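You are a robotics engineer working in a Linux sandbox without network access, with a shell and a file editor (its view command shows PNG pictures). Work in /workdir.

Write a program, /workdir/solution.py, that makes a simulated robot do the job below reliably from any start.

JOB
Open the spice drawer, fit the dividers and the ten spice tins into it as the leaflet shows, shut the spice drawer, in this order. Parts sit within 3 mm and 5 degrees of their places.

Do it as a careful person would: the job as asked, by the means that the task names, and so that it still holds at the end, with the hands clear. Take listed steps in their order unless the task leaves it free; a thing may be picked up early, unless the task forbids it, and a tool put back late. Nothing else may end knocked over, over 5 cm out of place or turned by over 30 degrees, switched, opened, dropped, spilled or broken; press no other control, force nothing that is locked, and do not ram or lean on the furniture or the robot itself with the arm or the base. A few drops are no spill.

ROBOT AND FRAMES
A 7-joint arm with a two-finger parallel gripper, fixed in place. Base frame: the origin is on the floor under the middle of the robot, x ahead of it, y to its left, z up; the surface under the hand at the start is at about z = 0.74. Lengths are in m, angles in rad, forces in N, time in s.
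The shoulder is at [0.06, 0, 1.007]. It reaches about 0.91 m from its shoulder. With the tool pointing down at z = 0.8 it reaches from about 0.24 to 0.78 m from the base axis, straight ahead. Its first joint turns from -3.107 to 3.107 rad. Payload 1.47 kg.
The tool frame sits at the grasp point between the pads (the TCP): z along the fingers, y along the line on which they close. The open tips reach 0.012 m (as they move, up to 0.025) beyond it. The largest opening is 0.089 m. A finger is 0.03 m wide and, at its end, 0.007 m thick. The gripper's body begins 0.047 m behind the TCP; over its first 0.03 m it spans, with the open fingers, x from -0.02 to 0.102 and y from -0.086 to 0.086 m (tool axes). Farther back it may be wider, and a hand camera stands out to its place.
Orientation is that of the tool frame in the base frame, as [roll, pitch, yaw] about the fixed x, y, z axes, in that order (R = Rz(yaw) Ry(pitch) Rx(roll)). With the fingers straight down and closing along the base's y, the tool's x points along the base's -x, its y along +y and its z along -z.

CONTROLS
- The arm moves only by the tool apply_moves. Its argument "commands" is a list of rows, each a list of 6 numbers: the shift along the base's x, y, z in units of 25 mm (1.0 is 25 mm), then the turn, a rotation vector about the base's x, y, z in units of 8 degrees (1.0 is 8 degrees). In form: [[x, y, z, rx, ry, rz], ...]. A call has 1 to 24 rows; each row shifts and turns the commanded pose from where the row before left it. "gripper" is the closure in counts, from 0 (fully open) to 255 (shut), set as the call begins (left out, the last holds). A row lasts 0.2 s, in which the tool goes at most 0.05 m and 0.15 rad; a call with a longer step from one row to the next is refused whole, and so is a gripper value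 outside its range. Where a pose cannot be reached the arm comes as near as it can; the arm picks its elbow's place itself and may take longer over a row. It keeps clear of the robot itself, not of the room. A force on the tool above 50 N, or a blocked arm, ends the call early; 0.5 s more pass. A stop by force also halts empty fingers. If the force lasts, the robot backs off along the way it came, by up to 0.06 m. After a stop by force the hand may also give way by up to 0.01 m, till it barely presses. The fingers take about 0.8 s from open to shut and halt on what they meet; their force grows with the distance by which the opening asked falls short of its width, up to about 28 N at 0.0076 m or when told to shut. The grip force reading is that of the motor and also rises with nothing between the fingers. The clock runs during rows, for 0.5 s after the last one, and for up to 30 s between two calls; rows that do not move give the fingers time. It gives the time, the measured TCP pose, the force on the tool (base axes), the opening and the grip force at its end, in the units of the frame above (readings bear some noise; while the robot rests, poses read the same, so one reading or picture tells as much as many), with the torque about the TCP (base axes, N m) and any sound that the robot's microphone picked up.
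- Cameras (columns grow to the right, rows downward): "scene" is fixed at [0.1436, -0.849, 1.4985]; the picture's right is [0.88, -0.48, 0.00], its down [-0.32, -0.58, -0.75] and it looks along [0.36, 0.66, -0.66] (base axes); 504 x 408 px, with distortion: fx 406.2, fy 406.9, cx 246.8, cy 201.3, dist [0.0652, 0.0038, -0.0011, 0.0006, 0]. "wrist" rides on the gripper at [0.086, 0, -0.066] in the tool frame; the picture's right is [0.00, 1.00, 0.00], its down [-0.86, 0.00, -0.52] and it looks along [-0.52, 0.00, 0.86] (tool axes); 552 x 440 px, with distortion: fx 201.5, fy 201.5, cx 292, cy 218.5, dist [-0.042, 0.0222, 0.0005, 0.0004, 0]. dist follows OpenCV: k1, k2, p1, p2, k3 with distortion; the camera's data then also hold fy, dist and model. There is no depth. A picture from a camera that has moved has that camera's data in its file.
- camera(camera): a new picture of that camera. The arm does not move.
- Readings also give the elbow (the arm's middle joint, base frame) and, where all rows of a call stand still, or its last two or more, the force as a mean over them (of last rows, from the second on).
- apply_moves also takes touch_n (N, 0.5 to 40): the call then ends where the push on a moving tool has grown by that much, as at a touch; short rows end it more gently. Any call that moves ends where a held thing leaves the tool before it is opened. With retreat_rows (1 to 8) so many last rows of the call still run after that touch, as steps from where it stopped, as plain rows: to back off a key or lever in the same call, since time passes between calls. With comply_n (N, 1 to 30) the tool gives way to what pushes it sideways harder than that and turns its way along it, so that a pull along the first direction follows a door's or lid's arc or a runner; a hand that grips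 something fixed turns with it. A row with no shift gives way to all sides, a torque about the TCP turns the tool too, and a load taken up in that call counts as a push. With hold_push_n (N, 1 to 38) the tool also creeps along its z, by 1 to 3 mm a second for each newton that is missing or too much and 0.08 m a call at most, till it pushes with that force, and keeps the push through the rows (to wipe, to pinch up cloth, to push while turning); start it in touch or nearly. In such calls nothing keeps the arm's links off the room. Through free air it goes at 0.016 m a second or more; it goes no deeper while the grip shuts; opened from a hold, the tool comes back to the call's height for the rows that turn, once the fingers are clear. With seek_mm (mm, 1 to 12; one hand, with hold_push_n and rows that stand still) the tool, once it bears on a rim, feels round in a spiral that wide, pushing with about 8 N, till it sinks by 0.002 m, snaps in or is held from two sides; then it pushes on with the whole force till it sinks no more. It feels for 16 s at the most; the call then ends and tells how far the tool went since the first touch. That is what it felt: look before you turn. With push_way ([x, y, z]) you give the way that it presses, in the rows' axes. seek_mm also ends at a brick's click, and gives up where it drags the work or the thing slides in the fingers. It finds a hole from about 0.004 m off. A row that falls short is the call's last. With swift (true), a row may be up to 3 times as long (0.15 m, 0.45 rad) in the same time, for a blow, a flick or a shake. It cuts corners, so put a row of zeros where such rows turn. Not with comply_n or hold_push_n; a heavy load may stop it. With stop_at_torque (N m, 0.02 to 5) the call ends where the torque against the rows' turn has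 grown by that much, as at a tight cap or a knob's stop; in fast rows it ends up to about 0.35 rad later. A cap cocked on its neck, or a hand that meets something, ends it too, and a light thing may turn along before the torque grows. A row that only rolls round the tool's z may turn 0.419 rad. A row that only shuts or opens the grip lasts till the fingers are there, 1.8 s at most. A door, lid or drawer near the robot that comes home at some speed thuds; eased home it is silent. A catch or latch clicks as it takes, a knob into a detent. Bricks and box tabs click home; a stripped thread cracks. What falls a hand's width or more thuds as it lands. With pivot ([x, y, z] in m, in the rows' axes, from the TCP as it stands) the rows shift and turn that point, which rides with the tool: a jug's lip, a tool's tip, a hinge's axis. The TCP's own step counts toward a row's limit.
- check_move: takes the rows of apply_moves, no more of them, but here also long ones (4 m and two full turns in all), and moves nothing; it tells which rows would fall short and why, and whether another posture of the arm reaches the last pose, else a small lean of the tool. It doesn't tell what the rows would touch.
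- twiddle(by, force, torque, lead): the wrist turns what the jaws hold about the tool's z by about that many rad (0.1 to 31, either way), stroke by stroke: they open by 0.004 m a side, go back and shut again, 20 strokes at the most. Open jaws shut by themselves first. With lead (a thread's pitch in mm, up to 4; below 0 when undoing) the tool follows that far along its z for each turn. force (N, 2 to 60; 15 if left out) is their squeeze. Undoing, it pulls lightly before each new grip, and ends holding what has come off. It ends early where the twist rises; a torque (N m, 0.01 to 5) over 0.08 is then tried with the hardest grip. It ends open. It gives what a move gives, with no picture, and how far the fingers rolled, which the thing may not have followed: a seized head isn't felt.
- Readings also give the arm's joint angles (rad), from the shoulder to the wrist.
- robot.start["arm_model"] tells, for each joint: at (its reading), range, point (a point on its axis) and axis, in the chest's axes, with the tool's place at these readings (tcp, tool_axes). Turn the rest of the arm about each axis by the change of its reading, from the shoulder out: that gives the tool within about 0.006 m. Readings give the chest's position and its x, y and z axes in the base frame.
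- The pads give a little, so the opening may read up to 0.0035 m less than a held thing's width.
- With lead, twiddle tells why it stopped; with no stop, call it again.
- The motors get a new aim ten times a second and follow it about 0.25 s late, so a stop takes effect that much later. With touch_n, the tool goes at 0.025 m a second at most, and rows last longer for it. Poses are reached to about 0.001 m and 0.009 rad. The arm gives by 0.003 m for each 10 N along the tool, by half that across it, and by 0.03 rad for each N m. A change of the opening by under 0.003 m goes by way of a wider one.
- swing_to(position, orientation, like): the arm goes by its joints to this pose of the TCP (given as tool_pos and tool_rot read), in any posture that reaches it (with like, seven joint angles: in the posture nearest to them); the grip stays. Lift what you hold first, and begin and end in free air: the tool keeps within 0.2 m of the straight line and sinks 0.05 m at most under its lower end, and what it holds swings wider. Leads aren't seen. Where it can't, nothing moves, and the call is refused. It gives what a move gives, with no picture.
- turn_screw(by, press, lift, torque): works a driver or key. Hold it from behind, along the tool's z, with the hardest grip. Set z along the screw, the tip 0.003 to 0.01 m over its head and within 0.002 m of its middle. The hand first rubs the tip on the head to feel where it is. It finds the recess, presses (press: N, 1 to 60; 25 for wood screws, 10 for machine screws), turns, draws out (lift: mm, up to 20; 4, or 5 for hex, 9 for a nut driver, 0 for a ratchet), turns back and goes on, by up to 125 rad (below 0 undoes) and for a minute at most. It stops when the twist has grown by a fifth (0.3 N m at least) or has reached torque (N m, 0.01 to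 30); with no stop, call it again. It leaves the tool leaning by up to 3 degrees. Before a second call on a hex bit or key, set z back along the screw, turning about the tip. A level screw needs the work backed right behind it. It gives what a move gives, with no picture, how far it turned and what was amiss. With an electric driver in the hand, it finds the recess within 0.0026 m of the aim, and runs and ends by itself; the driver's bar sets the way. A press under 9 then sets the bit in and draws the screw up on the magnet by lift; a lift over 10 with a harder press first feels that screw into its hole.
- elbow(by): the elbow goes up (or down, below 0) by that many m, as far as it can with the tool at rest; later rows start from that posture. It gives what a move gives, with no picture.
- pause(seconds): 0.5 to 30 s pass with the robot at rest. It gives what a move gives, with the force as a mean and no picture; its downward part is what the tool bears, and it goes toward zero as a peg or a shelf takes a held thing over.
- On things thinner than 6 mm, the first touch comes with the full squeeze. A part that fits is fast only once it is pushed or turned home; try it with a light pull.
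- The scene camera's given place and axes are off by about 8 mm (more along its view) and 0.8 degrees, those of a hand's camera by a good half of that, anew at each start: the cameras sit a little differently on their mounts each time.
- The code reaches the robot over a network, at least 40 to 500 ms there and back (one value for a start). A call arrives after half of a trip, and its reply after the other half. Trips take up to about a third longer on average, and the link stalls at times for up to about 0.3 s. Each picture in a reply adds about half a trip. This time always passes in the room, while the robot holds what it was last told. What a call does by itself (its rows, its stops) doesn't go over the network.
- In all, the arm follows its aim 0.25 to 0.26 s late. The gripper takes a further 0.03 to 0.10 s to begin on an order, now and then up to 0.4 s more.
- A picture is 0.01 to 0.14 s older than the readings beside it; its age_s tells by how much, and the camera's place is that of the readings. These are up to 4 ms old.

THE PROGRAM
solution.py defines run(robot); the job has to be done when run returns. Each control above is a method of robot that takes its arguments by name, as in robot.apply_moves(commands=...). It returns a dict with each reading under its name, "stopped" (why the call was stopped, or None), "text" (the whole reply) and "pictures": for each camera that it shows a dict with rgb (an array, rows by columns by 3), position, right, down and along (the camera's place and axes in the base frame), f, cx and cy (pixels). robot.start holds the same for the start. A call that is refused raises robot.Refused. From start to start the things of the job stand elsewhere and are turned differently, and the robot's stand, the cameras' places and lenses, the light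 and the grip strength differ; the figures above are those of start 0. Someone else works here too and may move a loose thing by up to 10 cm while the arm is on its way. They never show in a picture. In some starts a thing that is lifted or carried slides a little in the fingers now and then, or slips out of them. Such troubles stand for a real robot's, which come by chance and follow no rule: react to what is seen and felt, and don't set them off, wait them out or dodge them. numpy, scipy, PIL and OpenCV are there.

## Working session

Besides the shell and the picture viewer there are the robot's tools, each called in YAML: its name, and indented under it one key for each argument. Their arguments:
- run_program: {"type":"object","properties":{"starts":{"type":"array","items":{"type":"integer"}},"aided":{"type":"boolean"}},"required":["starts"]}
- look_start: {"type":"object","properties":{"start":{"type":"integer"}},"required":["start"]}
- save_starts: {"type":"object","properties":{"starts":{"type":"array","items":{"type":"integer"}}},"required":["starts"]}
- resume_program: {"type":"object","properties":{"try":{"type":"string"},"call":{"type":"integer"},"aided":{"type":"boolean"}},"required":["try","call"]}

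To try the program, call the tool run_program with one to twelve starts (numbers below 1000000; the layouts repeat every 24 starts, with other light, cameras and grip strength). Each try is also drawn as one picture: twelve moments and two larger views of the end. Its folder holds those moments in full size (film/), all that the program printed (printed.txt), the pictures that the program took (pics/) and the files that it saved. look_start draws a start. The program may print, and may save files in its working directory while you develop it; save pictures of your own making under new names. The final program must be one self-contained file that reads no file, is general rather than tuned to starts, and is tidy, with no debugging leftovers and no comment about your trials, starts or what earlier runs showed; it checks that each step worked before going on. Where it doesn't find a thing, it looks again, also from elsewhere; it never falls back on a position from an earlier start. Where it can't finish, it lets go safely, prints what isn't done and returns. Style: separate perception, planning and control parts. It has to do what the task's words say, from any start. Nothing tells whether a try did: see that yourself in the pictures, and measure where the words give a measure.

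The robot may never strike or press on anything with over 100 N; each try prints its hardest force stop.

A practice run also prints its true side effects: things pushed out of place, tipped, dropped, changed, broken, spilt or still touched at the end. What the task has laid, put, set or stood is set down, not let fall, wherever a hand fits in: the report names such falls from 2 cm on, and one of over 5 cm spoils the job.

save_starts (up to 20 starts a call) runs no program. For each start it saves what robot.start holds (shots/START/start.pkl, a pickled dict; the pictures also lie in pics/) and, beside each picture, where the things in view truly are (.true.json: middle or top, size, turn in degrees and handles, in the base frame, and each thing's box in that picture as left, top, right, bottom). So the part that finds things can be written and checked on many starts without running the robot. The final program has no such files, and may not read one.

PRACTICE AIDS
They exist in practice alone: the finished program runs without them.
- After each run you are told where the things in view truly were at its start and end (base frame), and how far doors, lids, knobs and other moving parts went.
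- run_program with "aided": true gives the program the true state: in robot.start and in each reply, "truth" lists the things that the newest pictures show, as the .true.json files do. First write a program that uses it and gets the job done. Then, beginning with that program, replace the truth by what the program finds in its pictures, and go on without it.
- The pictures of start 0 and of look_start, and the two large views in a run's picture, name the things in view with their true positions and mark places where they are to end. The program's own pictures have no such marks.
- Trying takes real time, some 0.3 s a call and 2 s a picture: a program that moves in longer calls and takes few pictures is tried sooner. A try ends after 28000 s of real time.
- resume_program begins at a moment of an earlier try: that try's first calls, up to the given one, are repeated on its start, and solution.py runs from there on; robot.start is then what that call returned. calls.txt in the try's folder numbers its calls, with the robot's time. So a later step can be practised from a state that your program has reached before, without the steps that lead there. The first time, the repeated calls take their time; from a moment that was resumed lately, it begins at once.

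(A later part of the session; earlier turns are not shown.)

```bash
cd /workdir && wc -l src/*.py && cat build.sh && cat src/a_base.py
```

```text
  266 src/a_base.py
  543 src/b_see.py
  291 src/c_plan.py
  122 src/d_control.py
  455 src/e_job.py
  115 src/z_dev.py
 1792 total
#!/bin/bash
# ./build.sh            dev build;  ./build.sh final   clean build;  ./build.sh STATEFILE EXPFILE   resume build
cd /workdir
cat src/a_base.py src/b_see.py src/c_plan.py src/d_control.py src/e_job.py > lib.py
if [ "$1" = final ]; then cp lib.py solution.py
elif [ -n "$1" ]; then (cat lib.py src/z_dev.py $2; echo -n "STATE = "; cat $1; echo) > solution.py
else (cat lib.py src/z_dev.py; echo "STATE = None") > solution.py; fi
python -c "import lib, solution" && (python -m pyflakes lib.py 2>/dev/null; true)
"""Open the spice drawer, fit its dividers and ten tins as the leaflet shows, and shut it.

The file has five parts: measures of the parts, geometry, perception, planning and control, and
then the job that ties them together. Lengths are in m, angles in rad and forces in N.
"""
from copy import copy
from dataclasses import dataclass, field, replace
from functools import lru_cache, partial
from itertools import product

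import cv2
import numpy as np
from scipy import ndimage
from scipy.optimize import linear_sum_assignment
from scipy.spatial.transform import Rotation

# ======================================================================================
# Measures of the parts
# ======================================================================================
# The cabinet's frame has its origin under the middle of the shut drawer's handle, x into the
# cabinet, y to the left and z as in the base frame.

TABLE_Z = 0.74
TABLE_X, TABLE_Y = (-0.265, 0.43), (-0.635, 0.63)
CABINET_X, CABINET_HALF, CABINET_TOP, BOARD = (0.040, 0.252), 0.2053, 0.854, 0.014
HANDLE_Z, HANDLE_HALF, HANDLE_RADIUS = 0.798, 0.129, 0.007
PANEL_X, PANEL_HALF, PANEL_Z = (0.0424, 0.0579), 0.1897, (0.747, 0.838)
TRAY_X, TRAY_HALF, TRAY_FLOOR, TRAY_TOP = (0.063, 0.186), 0.1575, 0.762, 0.8085
BACK_WALL, SIDE_WALL = 0.008, 0.0095
TRAY_MIDDLE = sum(TRAY_X) / 2
TRAVEL = 0.175
GUIDE_PITCH = 0.0642
LEAFLET_FOOT, LEAFLET_Y, LEAFLET_LEAN, LEAFLET_HEIGHT = 0.165, (0.22, 0.65), 0.546, 0.31
PLAN_PITCH = 0.0234

LONG, SHORT, THICK, HIGH, NOTCH = 0.313, 0.121, 0.006, 0.040, 0.009
RACK_HALF, RACK_FLOOR, RACK_TOP, RACK_PITCH, RIB_PAIR = (0.055, 0.103), 0.748, 0.760, 0.042, 0.018
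TIN_RADIUS, BODY_RADIUS, TIN_HEIGHT, LID_HEIGHT = 0.023, 0.0221, 0.060, 0.014

# Lid colours, as red, green and blue relative to the table's.
TIN_COLOURS = {
    "paprika": (0.85, 0.27, 0.27), "basil": (0.39, 0.65, 0.43), "salt": (1.11, 1.17, 1.25),
    "sumac": (0.51, 0.36, 0.80), "curry": (1.08, 0.96, 0.28), "poppy seed": (0.29, 0.47, 0.91),
    "turmeric": (1.08, 0.59, 0.30), "pepper": (0.28, 0.29, 0.33), "mint": (0.34, 0.73, 0.82),
    "cinnamon": (0.55, 0.40, 0.32),
}

SHOULDER = np.array([0.06, 0.0, 1.007])
UPPER_ARM, FOREARM, WRIST_OFFSET, WRIST_TO_TCP = 0.2977, 0.3512, 0.076, 0.2467
FULL_OPENING = 0.089
BODY_RIM = (0.042, 0.0, -0.047)     # where the gripper's body cuts off the wrist camera's sight

# ======================================================================================
# Geometry
# ======================================================================================

X, Y, Z = np.eye(3)


def wrap(angle):
    return (angle + np.pi) % (2 * np.pi) - np.pi


def turn(vector):
    """The rotation matrix of a rotation vector."""
    return cv2.Rodrigues(np.asarray(vector, float))[0]


def turn_vector(matrix):
    return Rotation.from_matrix(matrix).as_rotvec()


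def unit(v):
    return v / (np.linalg.norm(v, axis=-1, keepdims=True) + 1e-12)


def heading(angle):
    return np.array([np.cos(angle), np.sin(angle), 0.0])


def bearing(point):
    """The direction in which the shoulder sees a point."""
    return np.arctan2(point[1] - SHOULDER[1], point[0] - SHOULDER[0])


@dataclass(frozen=True, eq=False)
class Pose:
    """A place p and axes R (as columns)."""
    p: np.ndarray
    R: np.ndarray

    @staticmethod
    def upright(x, y, z=0.0, yaw=0.0):
        return Pose(np.array([x, y, z], float), turn(yaw * Z))

    @property
    def yaw(self):
        return np.arctan2(self.R[1, 0], self.R[0, 0])

    def __matmul__(self, other):
        return Pose(self.p + self.R @ other.p, self.R @ other.R)

    def inverse(self):
        return Pose(-self.R.T @ self.p, self.R.T)

    def world(self, local):
        return np.asarray(local, float) @ self.R.T + self.p

    def local(self, world):
        return (np.asarray(world, float) - self.p) @ self.R

    def shifted(self, by):
        return Pose(self.p + by, self.R)

    def at_height(self, z):
        return self.shifted((z - self.p[2]) * Z)

    def nudged(self, step):
        """Shifted by step[:3] and turned by step[3:], both in its own axes."""
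        return self @ Pose(np.asarray(step[:3], float), turn(step[3:]))


def hand_pose(point, yaw, lean=0.0, way=None):
    """The tool at a point, its camera facing along yaw, its fingers leant towards way."""
    way = bearing(point) if way is None else way
    down = turn(yaw * Z) @ np.diag([-1.0, 1.0, -1.0])
    return Pose(np.asarray(point, float), turn(lean * heading(way - np.pi / 2)) @ down)


class Box:
    def __init__(self, pose, half):
        self.pose, self.half = pose, np.asarray(half, float)

    @staticmethod
    def between(frame, low, high):
        low, high = np.minimum(low, high), np.maximum(low, high)
        return Box(Pose(frame.world((low + high) / 2), frame.R), (high - low) / 2)

    def excess(self, points):
        return np.abs(self.pose.local(points)) - self.half

    def distance(self, points):
        """Signed distance of points from the surface."""
        over = self.excess(points)
        return np.linalg.norm(np.maximum(over, 0), axis=-1) + np.minimum(over.max(-1), 0)

    def crossing(self, start, ways, half):
        """The part of each ray start + t * way that runs inside, as first and last t."""
        a, b = (-half - start) / (ways + 1e-12), (half - start) / (ways + 1e-12)
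        return np.minimum(a, b).max(-1), np.maximum(a, b).min(-1)

    def hides(self, eye, points, skin=0.0005):
        start = self.pose.local(eye)
        first, last = self.crossing(start, self.pose.local(points) - start, self.half - skin)
        return (first < last) & (first < 1) & (last > 0)

    def corners(self):
        return self.pose.world(self.half * np.array(list(product((-1, 1), repeat=3))))

    def surface(self, step=0.01):
        ticks = [np.linspace(-h, h, int(2 * h / step) + 2) for h in self.half]
        grid = np.array(list(product(*ticks)))
        return self.pose.world(grid[(np.abs(grid) >= self.half - 1e-9).any(1)])


class Cylinder(Box):
    """Round about its pose's z; half is (radius, radius, half height)."""

    def excess(self, points):
        q = self.pose.local(points)
        return np.stack([np.hypot(q[..., 0], q[..., 1]), np.abs(q[..., 2])], -1) - self.half[1:]

    def crossing(self, start, ways, half):
        first, last = super().crossing(start, ways, half)
        a, b = (ways[:, :2] ** 2).sum(1) + 1e-12, ways[:, :2] @ start[:2]
        root = np.sqrt(np.maximum(b * b - a * (start[:2] @ start[:2] - half[0] ** 2), 0))
        return np.maximum(first, (-b - root) / a), np.minimum(last, (-b + root) / a)

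    def surface(self, step=0.01):
        return self.pose.world([self.half * (np.cos(a), np.sin(a), z)
                                for a in np.arange(16) * np.pi / 8 for z in (-1, -0.33, 0.33, 1)])


def tin_solid(pose):
    return Cylinder(pose, (TIN_RADIUS, TIN_RADIUS, TIN_HEIGHT / 2))


def divider_solid(pose, length):
    return Box(pose, (length / 2, THICK / 2, HIGH / 2))


def tip_reach(opening):
    """How far the fingertips stand out beyond the TCP; they swing on a parallelogram."""
    return np.sqrt(0.055 ** 2 - (opening / 2 - 0.009) ** 2) - 0.030


def finger_solids(tool, opening):
    """Boxes that enclose the pads, the fingers' backs, their joints and their links."""
    gap, tip = opening / 2, tip_reach(opening)
    spans = [((-0.015, gap, tip - 0.014), (0.015, gap + 0.007, tip)),
             ((-0.015, gap, tip - 0.056), (0.015, gap + 0.014, tip - 0.014)),
             ((-0.018, gap + 0.005, tip - 0.056), (0.018, gap + 0.023, tip - 0.038)),
             ((-0.018, gap * 0.6 + 0.005, -0.060), (0.018, gap + 0.033, tip - 0.050)),
             ((-0.018, gap * 0.6 + 0.005, -0.075), (0.018, gap * 0.6 + 0.060, tip - 0.060))]
    return [Box.between(tool, np.multiply(low, (1, s, 1)), np.multiply(high, (1, s, 1))) for low, high in spans for s in (-1, 1)]


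def hand_solids(tool, opening):
    """The fingers, the gripper's body and its camera."""
    spans = [((-0.022, -0.062, -0.080), (0.022, 0.062, -0.047)),
             ((-0.040, -0.060, -0.150), (0.040, 0.060, -0.077)),
             ((0.020, -0.030, -0.095), (0.103, 0.030, -0.047))]
    return finger_solids(tool, opening) + [Box.between(tool, np.array(low), np.array(high)) for low, high in spans]


def drawer_frame(cabinet, slide):
    return cabinet.shifted(-slide * cabinet.R[:, 0])


def furniture_solids(cabinet, slide):
    """The cabinet, and the drawer's handle, front panel, floor and walls."""
    drawer, outer = drawer_frame(cabinet, slide), TRAY_HALF + SIDE_WALL
    back, r = TRAY_X[1] + BACK_WALL, HANDLE_RADIUS
    spans = [((-r, -HANDLE_HALF - r, HANDLE_Z - r), (r, HANDLE_HALF + r, HANDLE_Z + r)),
             ((PANEL_X[0], -PANEL_HALF, PANEL_Z[0]), (PANEL_X[1], PANEL_HALF, PANEL_Z[1])),
             ((PANEL_X[1], -outer, PANEL_Z[0]), (back, outer, TRAY_FLOOR)),
             ((PANEL_X[1], -outer, TRAY_FLOOR), (TRAY_X[0], outer, TRAY_TOP)),
             ((TRAY_X[1], -outer, TRAY_FLOOR), (back, outer, TRAY_TOP))]
    for s in (-1, 1):
        spans += [((PANEL_X[1], s * TRAY_HALF, TRAY_FLOOR), (back, s * outer, TRAY_TOP)),
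                  ((0, s * HANDLE_HALF - r, HANDLE_Z - r), (PANEL_X[0], s * HANDLE_HALF + r, HANDLE_Z + r))]
    case = Box.between(cabinet, np.array([CABINET_X[0], -CABINET_HALF, TABLE_Z]),
                       np.array([CABINET_X[1], CABINET_HALF, CABINET_TOP]))
    return [case] + [Box.between(drawer, np.array(low), np.array(high)) for low, high in spans]


def leaflet_frame(cabinet):
    """x runs to the reader's right and y down the sheet, from the middle of its foot."""
    down = -np.array([np.sin(LEAFLET_LEAN), 0, np.cos(LEAFLET_LEAN)])
    return cabinet @ Pose(np.array([LEAFLET_FOOT, np.mean(LEAFLET_Y), TABLE_Z]),
                          np.column_stack([-Y, down, np.cross(-Y, down)]))


def divider_places(drawer):
    """Where the long divider and the four short ones belong, with their lengths."""
    z = TRAY_FLOOR + HIGH / 2
    places = [(drawer @ Pose.upright(TRAY_MIDDLE, 0, z, np.pi / 2), LONG)]
    return places + [(drawer @ Pose.upright(TRAY_MIDDLE, (1.5 - k) * GUIDE_PITCH, z, np.pi), SHORT) for k in range(4)]


def cell_place(drawer, cell):
    """The middle of a tin in its cell; cells count from the left, the back row first."""
    row, column = divmod(cell, 5)
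    from_middle = (TRAY_X[1] - TRAY_MIDDLE + THICK / 2) / 2
    return drawer @ Pose.upright(TRAY_MIDDLE + from_middle * (1 - 2 * row), (2 - column) * GUIDE_PITCH,
                                 TRAY_FLOOR + TIN_HEIGHT / 2, np.pi)


def rack_slot(rack, index):
    """The middle of a divider in one of the rack's five slots; the rack's x runs along them."""
    return rack @ Pose.upright(0, (index - 2) * RACK_PITCH, RACK_FLOOR + HIGH / 2)


def rack_solid(rack):
    return Box.between(rack, np.array([-RACK_HALF[0], -RACK_HALF[1], TABLE_Z]), np.array([*RACK_HALF, RACK_TOP]))
```

```bash
cd /workdir && cat src/b_see.py
```

```text
# ======================================================================================
# Perception: pictures
# ======================================================================================

class Camera:
    """A camera's error on its mount: a shift and a turn in its own axes."""

    def __init__(self):
        self.error = np.zeros(6)


class View:
    """One picture. A wrist picture also knows the tool's pose and where the hand blocks the sight."""

    def __init__(self, picture, camera, on_tool=None, opening=0.0):
        self.rgb = np.asarray(picture["rgb"], np.float32)
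        self.camera = camera
        self.given = Pose(np.array(picture["position"], float),
                          Rotation.from_matrix(np.column_stack(
                              [picture[k] for k in ("right", "down", "along")])).as_matrix())
        self.focal = np.array([picture["f"], picture.get("fy", picture["f"])], float)
        self.centre = np.array([picture["cx"], picture["cy"]], float)
        self.dist = np.array(picture.get("dist", np.zeros(5)), float)
        self.tool = None if on_tool is None else self.given @ on_tool.inverse()
        self.usable = np.zeros(self.rgb.shape[:2], np.uint8)
        self.usable[3:-3, 3:-3] = 1
        if self.tool is not None:
            self.mask_hand(opening)

    def mask_hand(self, opening):
        hand = np.zeros_like(self.usable)
        for solid in finger_solids(self.tool, opening):
            outline = cv2.convexHull(self.project(solid.corners()).astype(np.float32))
            cv2.fillConvexPoly(hand, np.round(outline).astype(np.int32), 1)
        hand[int(self.project(self.tool.world(BODY_RIM))[1]):] = 1
        margin = 7 if self.camera.error.any() else 21
        self.usable[cv2.dilate(hand, np.ones((margin, margin), np.uint8)) > 0] = 0

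    def mixed(self, matrix):
        """The same view with its colour channels mixed."""
        other = copy(self)
        other.rgb = self.rgb @ matrix.astype(np.float32)
        return other

    def pose(self, error=None):
        return self.given.nudged(self.camera.error if error is None else error)

    @property
    def eye(self):
        return self.pose().p

    def project(self, points, error=None):
        q = self.pose(error).local(points)
        x, y = np.moveaxis(q[..., :2] / np.maximum(q[..., 2:], 1e-3), -1, 0)
        r2 = np.minimum(x * x + y * y, 5.0)
        k1, k2, p1, p2, k3 = self.dist
        radial = 1 + r2 * (k1 + r2 * (k2 + r2 * k3))
        bent = np.stack([x * radial + 2 * p1 * x * y + p2 * (r2 + 2 * x * x),
                         y * radial + 2 * p2 * x * y + p1 * (r2 + 2 * y * y)], -1)
        return np.clip(bent * self.focal + self.centre, -1e4, 1e4)

    def sees(self, points, solids=()):
        """Which of these points are in the picture and hidden neither by the hand nor by the solids."""
        points = np.asarray(points, float)
        flat, eye = points.reshape(-1, 3), self.eye
        pixels = np.clip(np.round(self.project(flat)).astype(int), 0, np.array(self.usable.shape[::-1]) - 1)
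        seen = (self.usable[pixels[:, 1], pixels[:, 0]] > 0) & (self.pose().local(flat)[:, 2] > 0.01)
        for solid in solids:
            seen[seen] = ~solid.hides(eye, flat[seen])
        return seen.reshape(points.shape[:-1])

    def pick(self, pixels):
        pixels = np.asarray(pixels, np.float32)
        grid = pixels.reshape(-1, pixels.shape[-2], 2)
        values = cv2.remap(self.rgb, grid, None, cv2.INTER_CUBIC, borderMode=cv2.BORDER_REPLICATE)
        return values.reshape(pixels.shape[:-1] + (3,))

    def colours(self, points):
        return self.pick(self.project(points))


class Plane:
    """A grid on the xy plane of a frame, onto which pictures are rectified."""

    def __init__(self, frame, x_range, y_range, step):
        self.frame, self.step = frame, step
        x, y = np.meshgrid(np.arange(*x_range, step), np.arange(*y_range, step))
        self.points = frame.world(np.stack([x, y, np.zeros_like(x)], -1))

    def edge_field(self, view, solids=(), faint=0.02):
        """Edge directions as doubled angles (complex, of size 0 to 1), and where the view sees the plane."""
        seen = view.sees(self.points, solids)
        image = np.log(cv2.GaussianBlur(np.maximum(view.colours(self.points), 0), (0, 0), 0.8) + 25)
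        slope = (cv2.Sobel(image, -1, 1, 0) + 1j * cv2.Sobel(image, -1, 0, 1)) / 8
        directions = (slope ** 2).sum(-1) / ((np.abs(slope) ** 2).sum(-1) + faint ** 2)
        return directions * seen, seen

    def stamp(self, offsets, weights):
        """A correlation kernel with these weights at these xy offsets."""
        half = int(np.abs(offsets).max() / self.step) + 2
        kernel = np.zeros((2 * half + 1,) * 2, np.asarray(weights).dtype)
        columns, rows = (np.round(offsets[:, :2] / self.step).astype(int) + half).T
        np.add.at(kernel, (rows, columns), weights)
        return kernel / len(offsets)

    def mean_over(self, image, offsets):
        """At each grid point, the mean of the image over a pattern of offsets."""
        return correlate(image, self.stamp(offsets, np.ones(len(offsets))))

    def agreement(self, directions, offsets, normals):
        """At each grid point, how well the edges there follow an outline with these normal angles."""
        kernel = self.stamp(offsets, np.exp(2j * normals))
        return correlate(directions.real, kernel.real) + correlate(directions.imag, kernel.imag)

    def best_pose(self, yaws, score_turned):
        """The frame on the floor, and its score, at which a pattern turned by R scores best."""
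        best = (None, -np.inf)
        for yaw in yaws:
            score = score_turned(turn((yaw - self.frame.yaw) * Z))
            if score.max() > best[1]:
                best = (Pose.upright(*self.points.reshape(-1, 3)[score.argmax()][:2], 0, yaw), float(score.max()))
        return best

    def peaks(self, score, apart, least):
        """Local maxima as (score, point), the best first."""
        tops = (score == ndimage.maximum_filter(score, int(2 * apart / self.step) + 1)) & (score > least)
        return sorted(zip(score[tops], self.points[tops]), key=lambda peak: -peak[0])


def correlate(image, kernel):
    return cv2.filter2D(image.astype(np.float32), -1, kernel.astype(np.float32), borderType=cv2.BORDER_CONSTANT)


def circle(radius, count=48):
    angles = np.arange(count) * 2 * np.pi / count
    return radius * np.column_stack([np.cos(angles), np.sin(angles), 0 * angles]), angles


def disc(radius):
    return np.vstack([circle(radius * share, count)[0] for share, count in ((0.35, 8), (0.7, 16), (1, 24))])


# ======================================================================================
# Perception: fitting models to edges
# ======================================================================================

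def lines(segments, step):
    """Points along segments, each with its segment's direction."""
    points, tangents = [], []
    for start, end in np.asarray(segments, float):
        count = max(2, int(np.linalg.norm(end - start) / step + 0.01))
        points.append(start + np.outer((np.arange(count) + 0.5) / count, end - start))
        tangents.append(np.tile(unit(end - start), (count, 1)))
    return np.vstack(points), np.vstack(tangents)


def find_edges(view, pixels, normals, reach):
    """For each pixel, the offset along its normal of the best edge within reach, and whether there is one."""
    offsets = np.arange(-reach - 1, reach + 1.01, 0.25)
    along = normals[:, None, ::-1] * (-1, 1)
    ladder = pixels[:, None] + offsets[None, :, None] * normals[:, None]
    profile = np.mean([view.pick(ladder + k * along) for k in (-1.2, 0, 1.2)], 0)
    slope = 4 * np.linalg.norm(ndimage.gaussian_filter1d(profile, 2.5, axis=1, order=1, mode="nearest"), axis=2)
    before, here, after = slope[:, 2:-4], slope[:, 3:-3], slope[:, 4:-2]
    merit = np.where((here >= before) & (here > after), np.sqrt(here), 0) * np.exp(-0.5 * (offsets[3:-3] / reach) ** 2)
    best = np.arange(len(pixels)), merit.argmax(1)
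    a, b, c = before[best], here[best], after[best]
    found = (merit[best] > 0) & (b > 1.5 + 0.02 * np.abs(profile).mean((1, 2)))
    return offsets[3:-3][best[1]] + 0.25 * np.clip(0.5 * (a - c) / (a - 2 * b + c - 1e-9), -1, 1), found


@dataclass
class Fit:
    values: np.ndarray
    support: float      # share of the model's visible outline that lies on an edge
    count: int          # visible points on the outline


def fit_edges(views, outline, start, spread, reaches, solids=lambda values, view: (), camera=None):
    """Adjust a model's values, within about their spread, till its outline lies on the views' edges.

    outline(values, view) gives points and tangents; solids(values, view) gives what may hide them.
    With a camera, that camera's error on its mount is adjusted along with the values.
    """
    size = len(start)
    x, prior, spread = np.array(start, float), np.array(start, float), np.array(spread, float)
    if camera is not None:
        x, prior, spread = np.r_[x, camera.error], np.r_[prior, np.zeros(6)], np.r_[spread, [0.004] * 3, [0.008] * 3]
    marks, count = [], 0

    def misses(x):
        error = None if camera is None else x[size:]
        return np.concatenate([((view.project(outline(x[:size], view)[0][index], error) - edge) * normal).sum(1)
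                               for view, index, edge, normal in marks])

    for reach in reaches:
        marks, count = [], 0
        for view in views:
            points, tangents = outline(x[:size], view)
            pixels = view.project(points)
            along = view.project(points + 1e-3 * tangents) - pixels
            index = np.flatnonzero(view.sees(points, solids(x[:size], view)) & (np.linalg.norm(along, axis=1) > 0.05))
            if len(index):
                normals = unit(along[index])[:, ::-1] * (-1, 1)
                offsets, found = find_edges(view, pixels[index], normals, reach)
                marks.append((view, index[found], (pixels[index] + offsets[:, None] * normals)[found], normals[found]))
                count += len(index)
        if sum(len(mark[1]) for mark in marks) < 2 * len(x):
            return Fit(x[:size], 0.0, count)
        miss = misses(x)
        slopes = np.column_stack([(misses(x + 1e-4 * step) - miss) / 1e-4 for step in np.eye(len(x))])
        step = np.zeros(len(x))
        for _ in range(8):
            weighted = slopes.T / (1 + ((miss + slopes @ step) / max(0.25 * reach, 0.4)) ** 2)
            step = -np.linalg.solve(weighted @ slopes + np.diag(spread ** -2), weighted @ miss + (x - prior) / spread ** 2)
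        x = x + step
        if camera is not None:
            camera.error = x[size:]
    return Fit(x[:size], float((np.abs(misses(x)) < 0.9).sum() / count), count)


def fit_pose(views, guess, outline, spread, reaches, solids=(), own_solid=None):
    """Fit a rigid thing. outline(eye) is in its own frame; spread covers its shift and turn, 0 meaning held fixed."""
    free = np.flatnonzero(spread)
    shapes = {view: outline(guess.local(view.eye)) for view in views}

    def pose(values):
        return guess.nudged(np.bincount(free, values, 6))

    def placed(values, view):
        at, (points, tangents) = pose(values), shapes[view]
        return at.world(points), tangents @ at.R.T

    def hiding(values, view):
        return [*solids, own_solid(pose(values))] if own_solid else solids

    fit = fit_edges(views, placed, np.zeros(len(free)), np.asarray(spread)[free], reaches, hiding)
    return pose(fit.values), fit


def fit_held(view, guess, outline, own_solid=None, edge_on=False):
    """Where a part sits in the fingers now: it may have slid along them or swung about the closing axis.

    A part that is seen edge on shows neither, and is fitted only sideways and lengthwise.
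    """
    spread = (0.003, 0.001, 0, 0, 0, 0.004) if edge_on else (0.003, 0.001, 0.004, 0.004, 0.03, 0.004)
    fits = [fit_pose([view], guess.shifted(slid * view.tool.R[:, 2]), outline, spread, (6, 4, 3, 2), own_solid=own_solid)
            for slid in ((0,) if edge_on else (0, 0.004, 0.008, 0.012))]
    return best_of(fits)


def best_of(fits):
    """Of several (value, fit) pairs the first, unless another is clearly better."""
    return max(fits, key=lambda pair: pair[1].support + 0.05 * (pair is fits[0]))


def rod_outline(start, end, radius, eye):
    """The two lines along which a round rod is seen against its background."""
    start, end = np.array(start, float), np.array(end, float)
    axis = unit(end - start)
    towards = (eye - start) - axis * (axis @ (eye - start))
    cosine = min(radius / (np.linalg.norm(towards) + 1e-9), 1.0)
    sides = [radius * (cosine * unit(towards) + s * np.sqrt(1 - cosine ** 2) * np.cross(axis, unit(towards))) for s in (-1, 1)]
    return [(start + side, end + side) for side in sides]


def rectangle(x_range, half_width, z):
    corners = [(x_range[0], -half_width, z), (x_range[0], half_width, z), (x_range[1], half_width, z), (x_range[1], -half_width, z)]
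    return [(corners[k - 1], corners[k]) for k in range(4)]


# ======================================================================================
# Perception: the cabinet and its drawer
# ======================================================================================

def search_cabinet(views, near=None):
    """Find the cabinet's dark top, anywhere within reach or near a guess. Gives its frame and a score up to 1."""
    middle, half_depth = np.mean(CABINET_X), np.ptp(CABINET_X) / 2
    if near is None:
        plane = Plane(Pose.upright(0, 0, CABINET_TOP), (-1.1, 1.2), (-1.15, 1.15), 0.007)
        yaws = np.radians(np.arange(0, 180, 3))
    else:
        plane = Plane(Pose.upright(*near.world((middle, 0, CABINET_TOP))), (-0.34, 0.34), (-0.34, 0.34), 0.004)
        yaws = near.yaw + np.radians(np.arange(-9, 9.1, 1.5))
    directions, dark, sightings = 0j, 0.0, 1e-6
    for view in views:
        edges, seen = plane.edge_field(view)
        directions, sightings = directions + edges, sightings + seen
        dark += seen & (view.colours(plane.points).mean(-1) < 0.62 * np.percentile(view.rgb.mean(-1), 75))
    directions, dark = ndimage.gaussian_filter(directions / sightings, 1.0) * 1.3, dark / sightings
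    distance = np.hypot(plane.points[..., 0], plane.points[..., 1])
    rim, tangents = lines(rectangle((-half_depth, half_depth), CABINET_HALF, 0), plane.step)
    inside = np.array(list(product(np.linspace(-0.85, 0.85, 9) * half_depth, np.linspace(-0.9, 0.9, 17) * CABINET_HALF, [0])))

    def score_turned(R):
        along = tangents @ R.T
        rimmed = plane.agreement(directions, rim @ R.T, np.arctan2(along[:, 1], along[:, 0]) + np.pi / 2)
        return rimmed * plane.mean_over(dark, inside @ R.T) * ((distance > 0.45) & (distance < 1.0))

    top, score = plane.best_pose(yaws, score_turned)
    away = top.yaw if heading(top.yaw) @ top.p > 0 else top.yaw + np.pi
    return Pose.upright(*(top.p - middle * heading(away)), away), score


def furniture_outline(slide, eye):
    """Clear edges of the cabinet and of the drawer, in the cabinet's frame."""
    fixed = rectangle(CABINET_X, CABINET_HALF, CABINET_TOP)
    fixed.append(rectangle(CABINET_X, PANEL_HALF, CABINET_TOP - BOARD)[1])
    eye = eye + slide * X
    moving = rod_outline((0, 0.012 - HANDLE_HALF, HANDLE_Z), (0, HANDLE_HALF - 0.012, HANDLE_Z), HANDLE_RADIUS, eye)
    for s in (-1, 1):
        moving += rod_outline((0.01, s * HANDLE_HALF, HANDLE_Z), (PANEL_X[0] - 0.006, s * HANDLE_HALF, HANDLE_Z), HANDLE_RADIUS, eye)
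    if slide > TRAVEL / 2:
        moving += rectangle(PANEL_X, PANEL_HALF, PANEL_Z[1])
        for x, half in ((TRAY_X[1], TRAY_HALF), (TRAY_X[1] + BACK_WALL, TRAY_HALF + SIDE_WALL)):
            moving += [edge for k, edge in enumerate(rectangle((TRAY_X[0], x), half, TRAY_TOP)) if k != 1]
    return np.array(fixed), np.array(moving) - slide * X


def furniture_edges(cabinet, slide, view):
    points, tangents = lines(np.vstack(furniture_outline(slide, cabinet.local(view.eye))), 0.005)
    return cabinet.world(points), tangents @ cabinet.R.T


def furniture_hiders(cabinet, slide):
    case, _, *drawer = furniture_solids(cabinet, slide)
    return [case, *drawer[:5], drawer[6]]


def calibrate(shut_views, open_views, cabinet, slide, reaches, solids=()):
    """Fit the cabinet's frame, the drawer's slide and the wrist camera's mount to views from several sides."""
    def state(values, view):
        return Pose.upright(values[0], values[1], 0, values[2]), values[3] if view in open_views else 0.0

    views = [*shut_views, *open_views]
    fit = fit_edges(views, lambda values, view: furniture_edges(*state(values, view), view),
                    [*cabinet.p[:2], cabinet.yaw, slide], [0.02, 0.02, 0.05, 0.01], reaches,
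                    lambda values, view: [*furniture_hiders(*state(values, view)), *solids], views[0].camera)
    return state(fit.values, None)[0], fit.values[3], fit


def measure_slide(view, cabinet, slide, solids=(), reaches=(5, 3, 2)):
    """How far the drawer stands out, given a guess within a few millimetres."""
    def outline(values, view):
        points, tangents = lines(furniture_outline(slide, cabinet.local(view.eye))[1], 0.005)
        across = np.abs(tangents[:, 1]) > 0.9
        return cabinet.world(points[across] + (slide - values[0]) * X), tangents[across] @ cabinet.R.T

    fit = fit_edges([view], outline, [slide], [0.01], reaches,
                    lambda values, view: [*furniture_hiders(cabinet, values[0]), *solids])
    return fit.values[0], fit


def table_colour(views, cabinet, slide):
    plane = Plane(cabinet.at_height(TABLE_Z), (TABLE_X[0] + 0.03, 0.15), (TABLE_Y[0] + 0.03, TABLE_Y[1] - 0.03), 0.01)
    solids = furniture_solids(cabinet, slide)
    return np.median(np.vstack([view.colours(plane.points)[view.sees(plane.points, solids)] for view in views]), 0)


# ======================================================================================
# Perception: tins
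# ======================================================================================

def colour_miss(colour, name):
    """How unlike a tin's lid a relative colour is; shade and a white sheen count for little."""
    colour, lid = np.asarray(colour, float), np.array(TIN_COLOURS[name])
    basis = np.column_stack([0.16 * lid, 0.07 * np.array(TIN_COLOURS["salt"])])
    covariance = basis @ basis.T + 0.03 ** 2 * np.eye(3)
    miss = colour - lid
    return np.sqrt(np.einsum("...i,ij,...j", miss, np.linalg.inv(covariance), miss))


def lid_colour(views, top, white, solids=()):
    points = top + disc(0.75 * TIN_RADIUS)
    samples = np.vstack([view.colours(points)[view.sees(points, solids)] for view in views])
    return np.median(samples, 0) / white if len(samples) > 8 else np.full(3, 9.0)


def search_lids(views, plane, solids):
    """Round outlines of a lid's size on a plane, as (score, middle)."""
    rim, angles = circle(TIN_RADIUS - 0.0005, 72)
    total, weight = 0.0, 0.0
    for view in views:
        directions, seen = plane.edge_field(view, solids, 0.012)
        sight = view.eye - plane.points
        sharpness = np.abs(sight[..., 2]) / (sight ** 2).sum(-1) ** 1.5
        sharpness *= plane.mean_over(seen, rim) > 0.6
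        total += sharpness * plane.agreement(directions, rim, angles)
        weight += sharpness * plane.mean_over(seen, rim)
    return plane.peaks(total / (weight + 0.2), 0.02, 0.45)[:30]


def tin_outline(eye):
    """What the eye sees of a tin's two rims and of its sides, in the tin's frame."""
    rim, angles = circle(TIN_RADIUS - 0.0005)
    tangents = np.column_stack([-np.sin(angles), np.cos(angles), 0 * angles])
    facing = rim @ eye > 1.5 * TIN_RADIUS ** 2
    parts = []
    for end in (TIN_HEIGHT / 2 - 0.0004, 0.0004 - TIN_HEIGHT / 2):
        shown = facing | (eye[2] / end > 1)
        parts.append((rim[shown] + end * Z, tangents[shown]))
    if facing.any():
        seam = TIN_HEIGHT / 2 - LID_HEIGHT
        parts.append(lines(rod_outline((0, 0, 0.004 - TIN_HEIGHT / 2), (0, 0, seam - 0.003), BODY_RADIUS, eye)
                           + rod_outline((0, 0, seam + 0.001), (0, 0, TIN_HEIGHT / 2 - 0.002), TIN_RADIUS - 0.0002, eye), 0.003))
    return tuple(np.vstack(part) for part in zip(*parts))


def locate_tins(views, plane, names, white, solids):
    """The poses of those named tins whose lids lie on the plane."""
    tins, costs = [], []
    for score, top in search_lids(views, plane, solids):
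        near = sorted((view for view in views if view.sees(top[None], solids)[0]), key=lambda view: np.linalg.norm(view.eye - top))[:2]
        if near:
            others = [tin_solid(other) for other in tins if np.linalg.norm(other.p - top) < 0.15]
            pose, fit = fit_pose(near, Pose.upright(*(top - TIN_HEIGHT / 2 * Z)), tin_outline, (0.004, 0.004, 0, 0, 0, 0),
                                 (4, 3, 2), solids + others)
            if fit.support > 0.5 and score + fit.support > 1.25 and all(np.linalg.norm(pose.p - other.p) > 0.042 for other in tins):
                colour = lid_colour(near, pose.p + TIN_HEIGHT / 2 * Z, white, solids)
                tins.append(pose)
                costs.append([colour_miss(colour, name) + 4 * max(1.6 - score - fit.support, 0) for name in TIN_COLOURS])
    if not tins:
        return {}
    costs, all_names = np.array(costs), list(TIN_COLOURS)
    return {all_names[j]: tins[i] for i, j in zip(*linear_sum_assignment(np.minimum(costs, 8)))
            if costs[i, j] < 6.5 and all_names[j] in names}


# ======================================================================================
# Perception: dividers and their rack
# ======================================================================================

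def woodiness(colours, white):
    """From 0 to 1, how much each colour looks like a divider's."""
    red, green, blue = np.moveaxis(np.maximum(colours, 1) / white, -1, 0)
    return (np.clip((0.82 - blue / red) / 0.15, 0, 1) * np.clip((blue / red - 0.22) / 0.1, 0, 1)
            * np.clip((0.17 - np.abs(green / red - 0.8)) / 0.06, 0, 1) * np.clip((red - 0.25) / 0.15, 0, 1))


def search_rack(view, plane, filled, yaws, white, solids):
    """Find the rack by the dividers in its filled slots (slot: length). Gives its frame and a score up to 1."""
    upper, lower = (plane.points + (z - plane.frame.p[2]) * Z for z in (RACK_FLOOR + HIGH - 0.001, RACK_TOP + 0.004))
    wood = np.minimum(*(woodiness(view.colours(points), white) * view.sees(points, solids) for points in (upper, lower)))

    def pattern(slots, start, end, aside):
        return lines([((s * (length / 2 * start[0] + start[1]), (slot - 2) * RACK_PITCH + y, 0),
                       (s * (length / 2 * end[0] + end[1]), (slot - 2) * RACK_PITCH + y, 0))
                      for slot, length in slots.items() for s in (-1, 1) for y in aside], plane.step)[0]

    next_slots = {min(filled) - 1: SHORT, max(filled) + 1: SHORT}
    patterns = [(1.0, pattern(filled, (0, 0), (1, 0), (-0.0015, 0.0015))), (-0.4, pattern(filled, (0, 0), (1, 0), (-0.013, 0.013))),
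                (-0.4, pattern(filled, (1, 0.002), (1, 0.022), (0,))), (-0.4, pattern(next_slots, (0, 0), (1, 0), (0,)))]
    return plane.best_pose(yaws, lambda R: sum(weight * plane.mean_over(wood, offsets @ R.T) for weight, offsets in patterns))


def wood_view(view, white):
    """The view with wood made to stand out, and shadows played down."""
    red, _, blue = np.eye(3) * white.mean() / white
    return view.mixed(np.column_stack([1.5 * (red - blue), np.full(3, 0.07), np.zeros(3)]))


def divider_outline(length, eye):
    """A divider's outer edges as the eye sees them, and the near lips of the notches on top of the long one."""
    x, y, z = length / 2, THICK / 2, HIGH / 2
    notches = [(k - 1.5) * GUIDE_PITCH for k in range(4)] if length == LONG else []
    stops = [-x, *(at + s * NOTCH / 2 for at in notches for s in (-1, 1)), x]
    along = [((a + 0.001, s * y, z), (b - 0.001, s * y, z)) for a, b in zip(stops[::2], stops[1::2]) for s in (-1, 1)]
    upright = [((e * x, s * y, 0.002 - z), (e * x, s * y, z - 0.002)) for e in (-1, 1) for s in (-1, 1)]
    lips = [(at + np.sign(eye[0] - at) * NOTCH / 2, z) for at in notches]
    ends = [(e * x, -z if e * eye[0] > x else z) for e in (-1, 1)]
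    across = [((at, -0.5 * y, level), (at, 0.5 * y, level)) for at, level in lips + ends]
    return tuple(np.vstack(part) for part in zip(lines(along, 0.005), lines(upright, 0.005), lines(across, 0.0003)))


def fit_standing_divider(views, guess, length, solids):
    """Fit an upright divider whose height is known and whose place is known to a few millimetres."""
    fits = [fit_pose(views, guess.shifted(along * guess.R[:, 0]), partial(divider_outline, length), (0.004, 0.003, 0, 0, 0, 0.03),
                     (6, 4, 3, 2), solids, partial(divider_solid, length=length)) for along in (0, -0.006, 0.006)]
    return best_of(fits)


def rack_outline(eye):
    """The ends and top edges of the rack's ribs, and the rim of its base."""
    edges = [edge for slot in range(5) for s in (-1, 1) for edge in np.array(
        rectangle((-RACK_HALF[0], RACK_HALF[0]), 0.0027, RACK_TOP)) + ((slot - 2) * RACK_PITCH + s * (RIB_PAIR / 2 - 0.0027)) * Y]
    return lines(edges + rectangle((-RACK_HALF[0], RACK_HALF[0]), RACK_HALF[1], RACK_FLOOR), 0.004)


def search_bare_rack(view, plane, yaws, white, solids):
    """Find the rack as a black patch of its size. Gives its frame and a score up to 1."""
    points = plane.points + (RACK_FLOOR + 0.003 - plane.frame.p[2]) * Z
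    black = ((view.colours(points) / white).mean(-1) < 0.6) & view.sees(points, solids)
    inside = np.array(list(product(np.linspace(-1, 1, 23) * RACK_HALF[0], np.linspace(-1, 1, 43) * RACK_HALF[1], [0])))
    around = np.vstack([lines(rectangle((-RACK_HALF[0] - d, RACK_HALF[0] + d), RACK_HALF[1] + d, 0), plane.step)[0]
                        for d in (0.003, 0.007, 0.011)])
    return plane.best_pose(yaws, lambda R: plane.mean_over(black, inside @ R.T) - plane.mean_over(black, around @ R.T))


def locate_rack(view, plane, yaws, filled, white, solids):
    """The rack's frame, by its dividers if it holds any, and a score up to 1."""
    spread, reaches = (0.004, 0.004, 0, 0, 0, 0.03), (5, 3, 2, 2)
    if not filled:
        rough, score = search_bare_rack(view, plane, yaws, white, solids)
        return fit_pose([view], rough, rack_outline, spread, reaches, solids)[0], score

    def outline(eye):
        slots = [(rack_slot(Pose.upright(0, 0), slot).p, length) for slot, length in filled.items()]
        parts = [(divider_outline(length, eye - at), at) for at, length in slots]
        return np.vstack([points + at for (points, _), at in parts]), np.vstack([tangents for (_, tangents), _ in parts])

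    rough, score = search_rack(view, plane, filled, yaws, white, solids)
    return fit_pose([wood_view(view, white)], rough, outline, spread, reaches, solids)[0], score


# ======================================================================================
# Perception: the leaflet
# ======================================================================================

def read_plan(view, cabinet, white):
    """The tins' names from the leaflet's view from above, back row first and left to right, or None."""
    plane = Plane(leaflet_frame(cabinet), (-0.12, 0.36), (-0.24, 0.09), 0.001)
    directions, _ = plane.edge_field(view, faint=0.015)
    grid = np.array([((column - 2) * PLAN_PITCH, (row - 0.5) * PLAN_PITCH, 0) for row in range(2) for column in range(5)])
    best = (-1.0, None, None)
    for scale in np.arange(0.7, 1.41, 0.035):
        rim, angles = circle(0.37 * PLAN_PITCH * scale)
        roundness = cv2.GaussianBlur(plane.agreement(directions, rim, angles), (0, 0), 1.0)
        for skew in np.radians(np.arange(-8, 8.1, 2)):
            spots = scale * grid @ turn(skew * Z).T
            score = plane.mean_over(roundness, spots)
            if score.max() > best[0]:
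                best = (score.max(), plane.points.reshape(-1, 3)[score.argmax()] + spots @ plane.frame.R.T, scale)
    score, spots, scale = best
    patch = disc(0.22 * PLAN_PITCH * scale) @ plane.frame.R.T
    colours = np.array([np.median(view.colours(spot + patch), 0) for spot in spots]) / white
    colours *= np.mean(list(TIN_COLOURS.values())) / colours.mean()
    names = list(TIN_COLOURS)
    costs = np.column_stack([colour_miss(colours, name) for name in names])
    rows, columns = linear_sum_assignment(costs)
    clear = score > 0.3 and costs[rows, columns].max() < 6 and view.sees(spots).all()
    return [names[k] for k in columns] if clear else None
```

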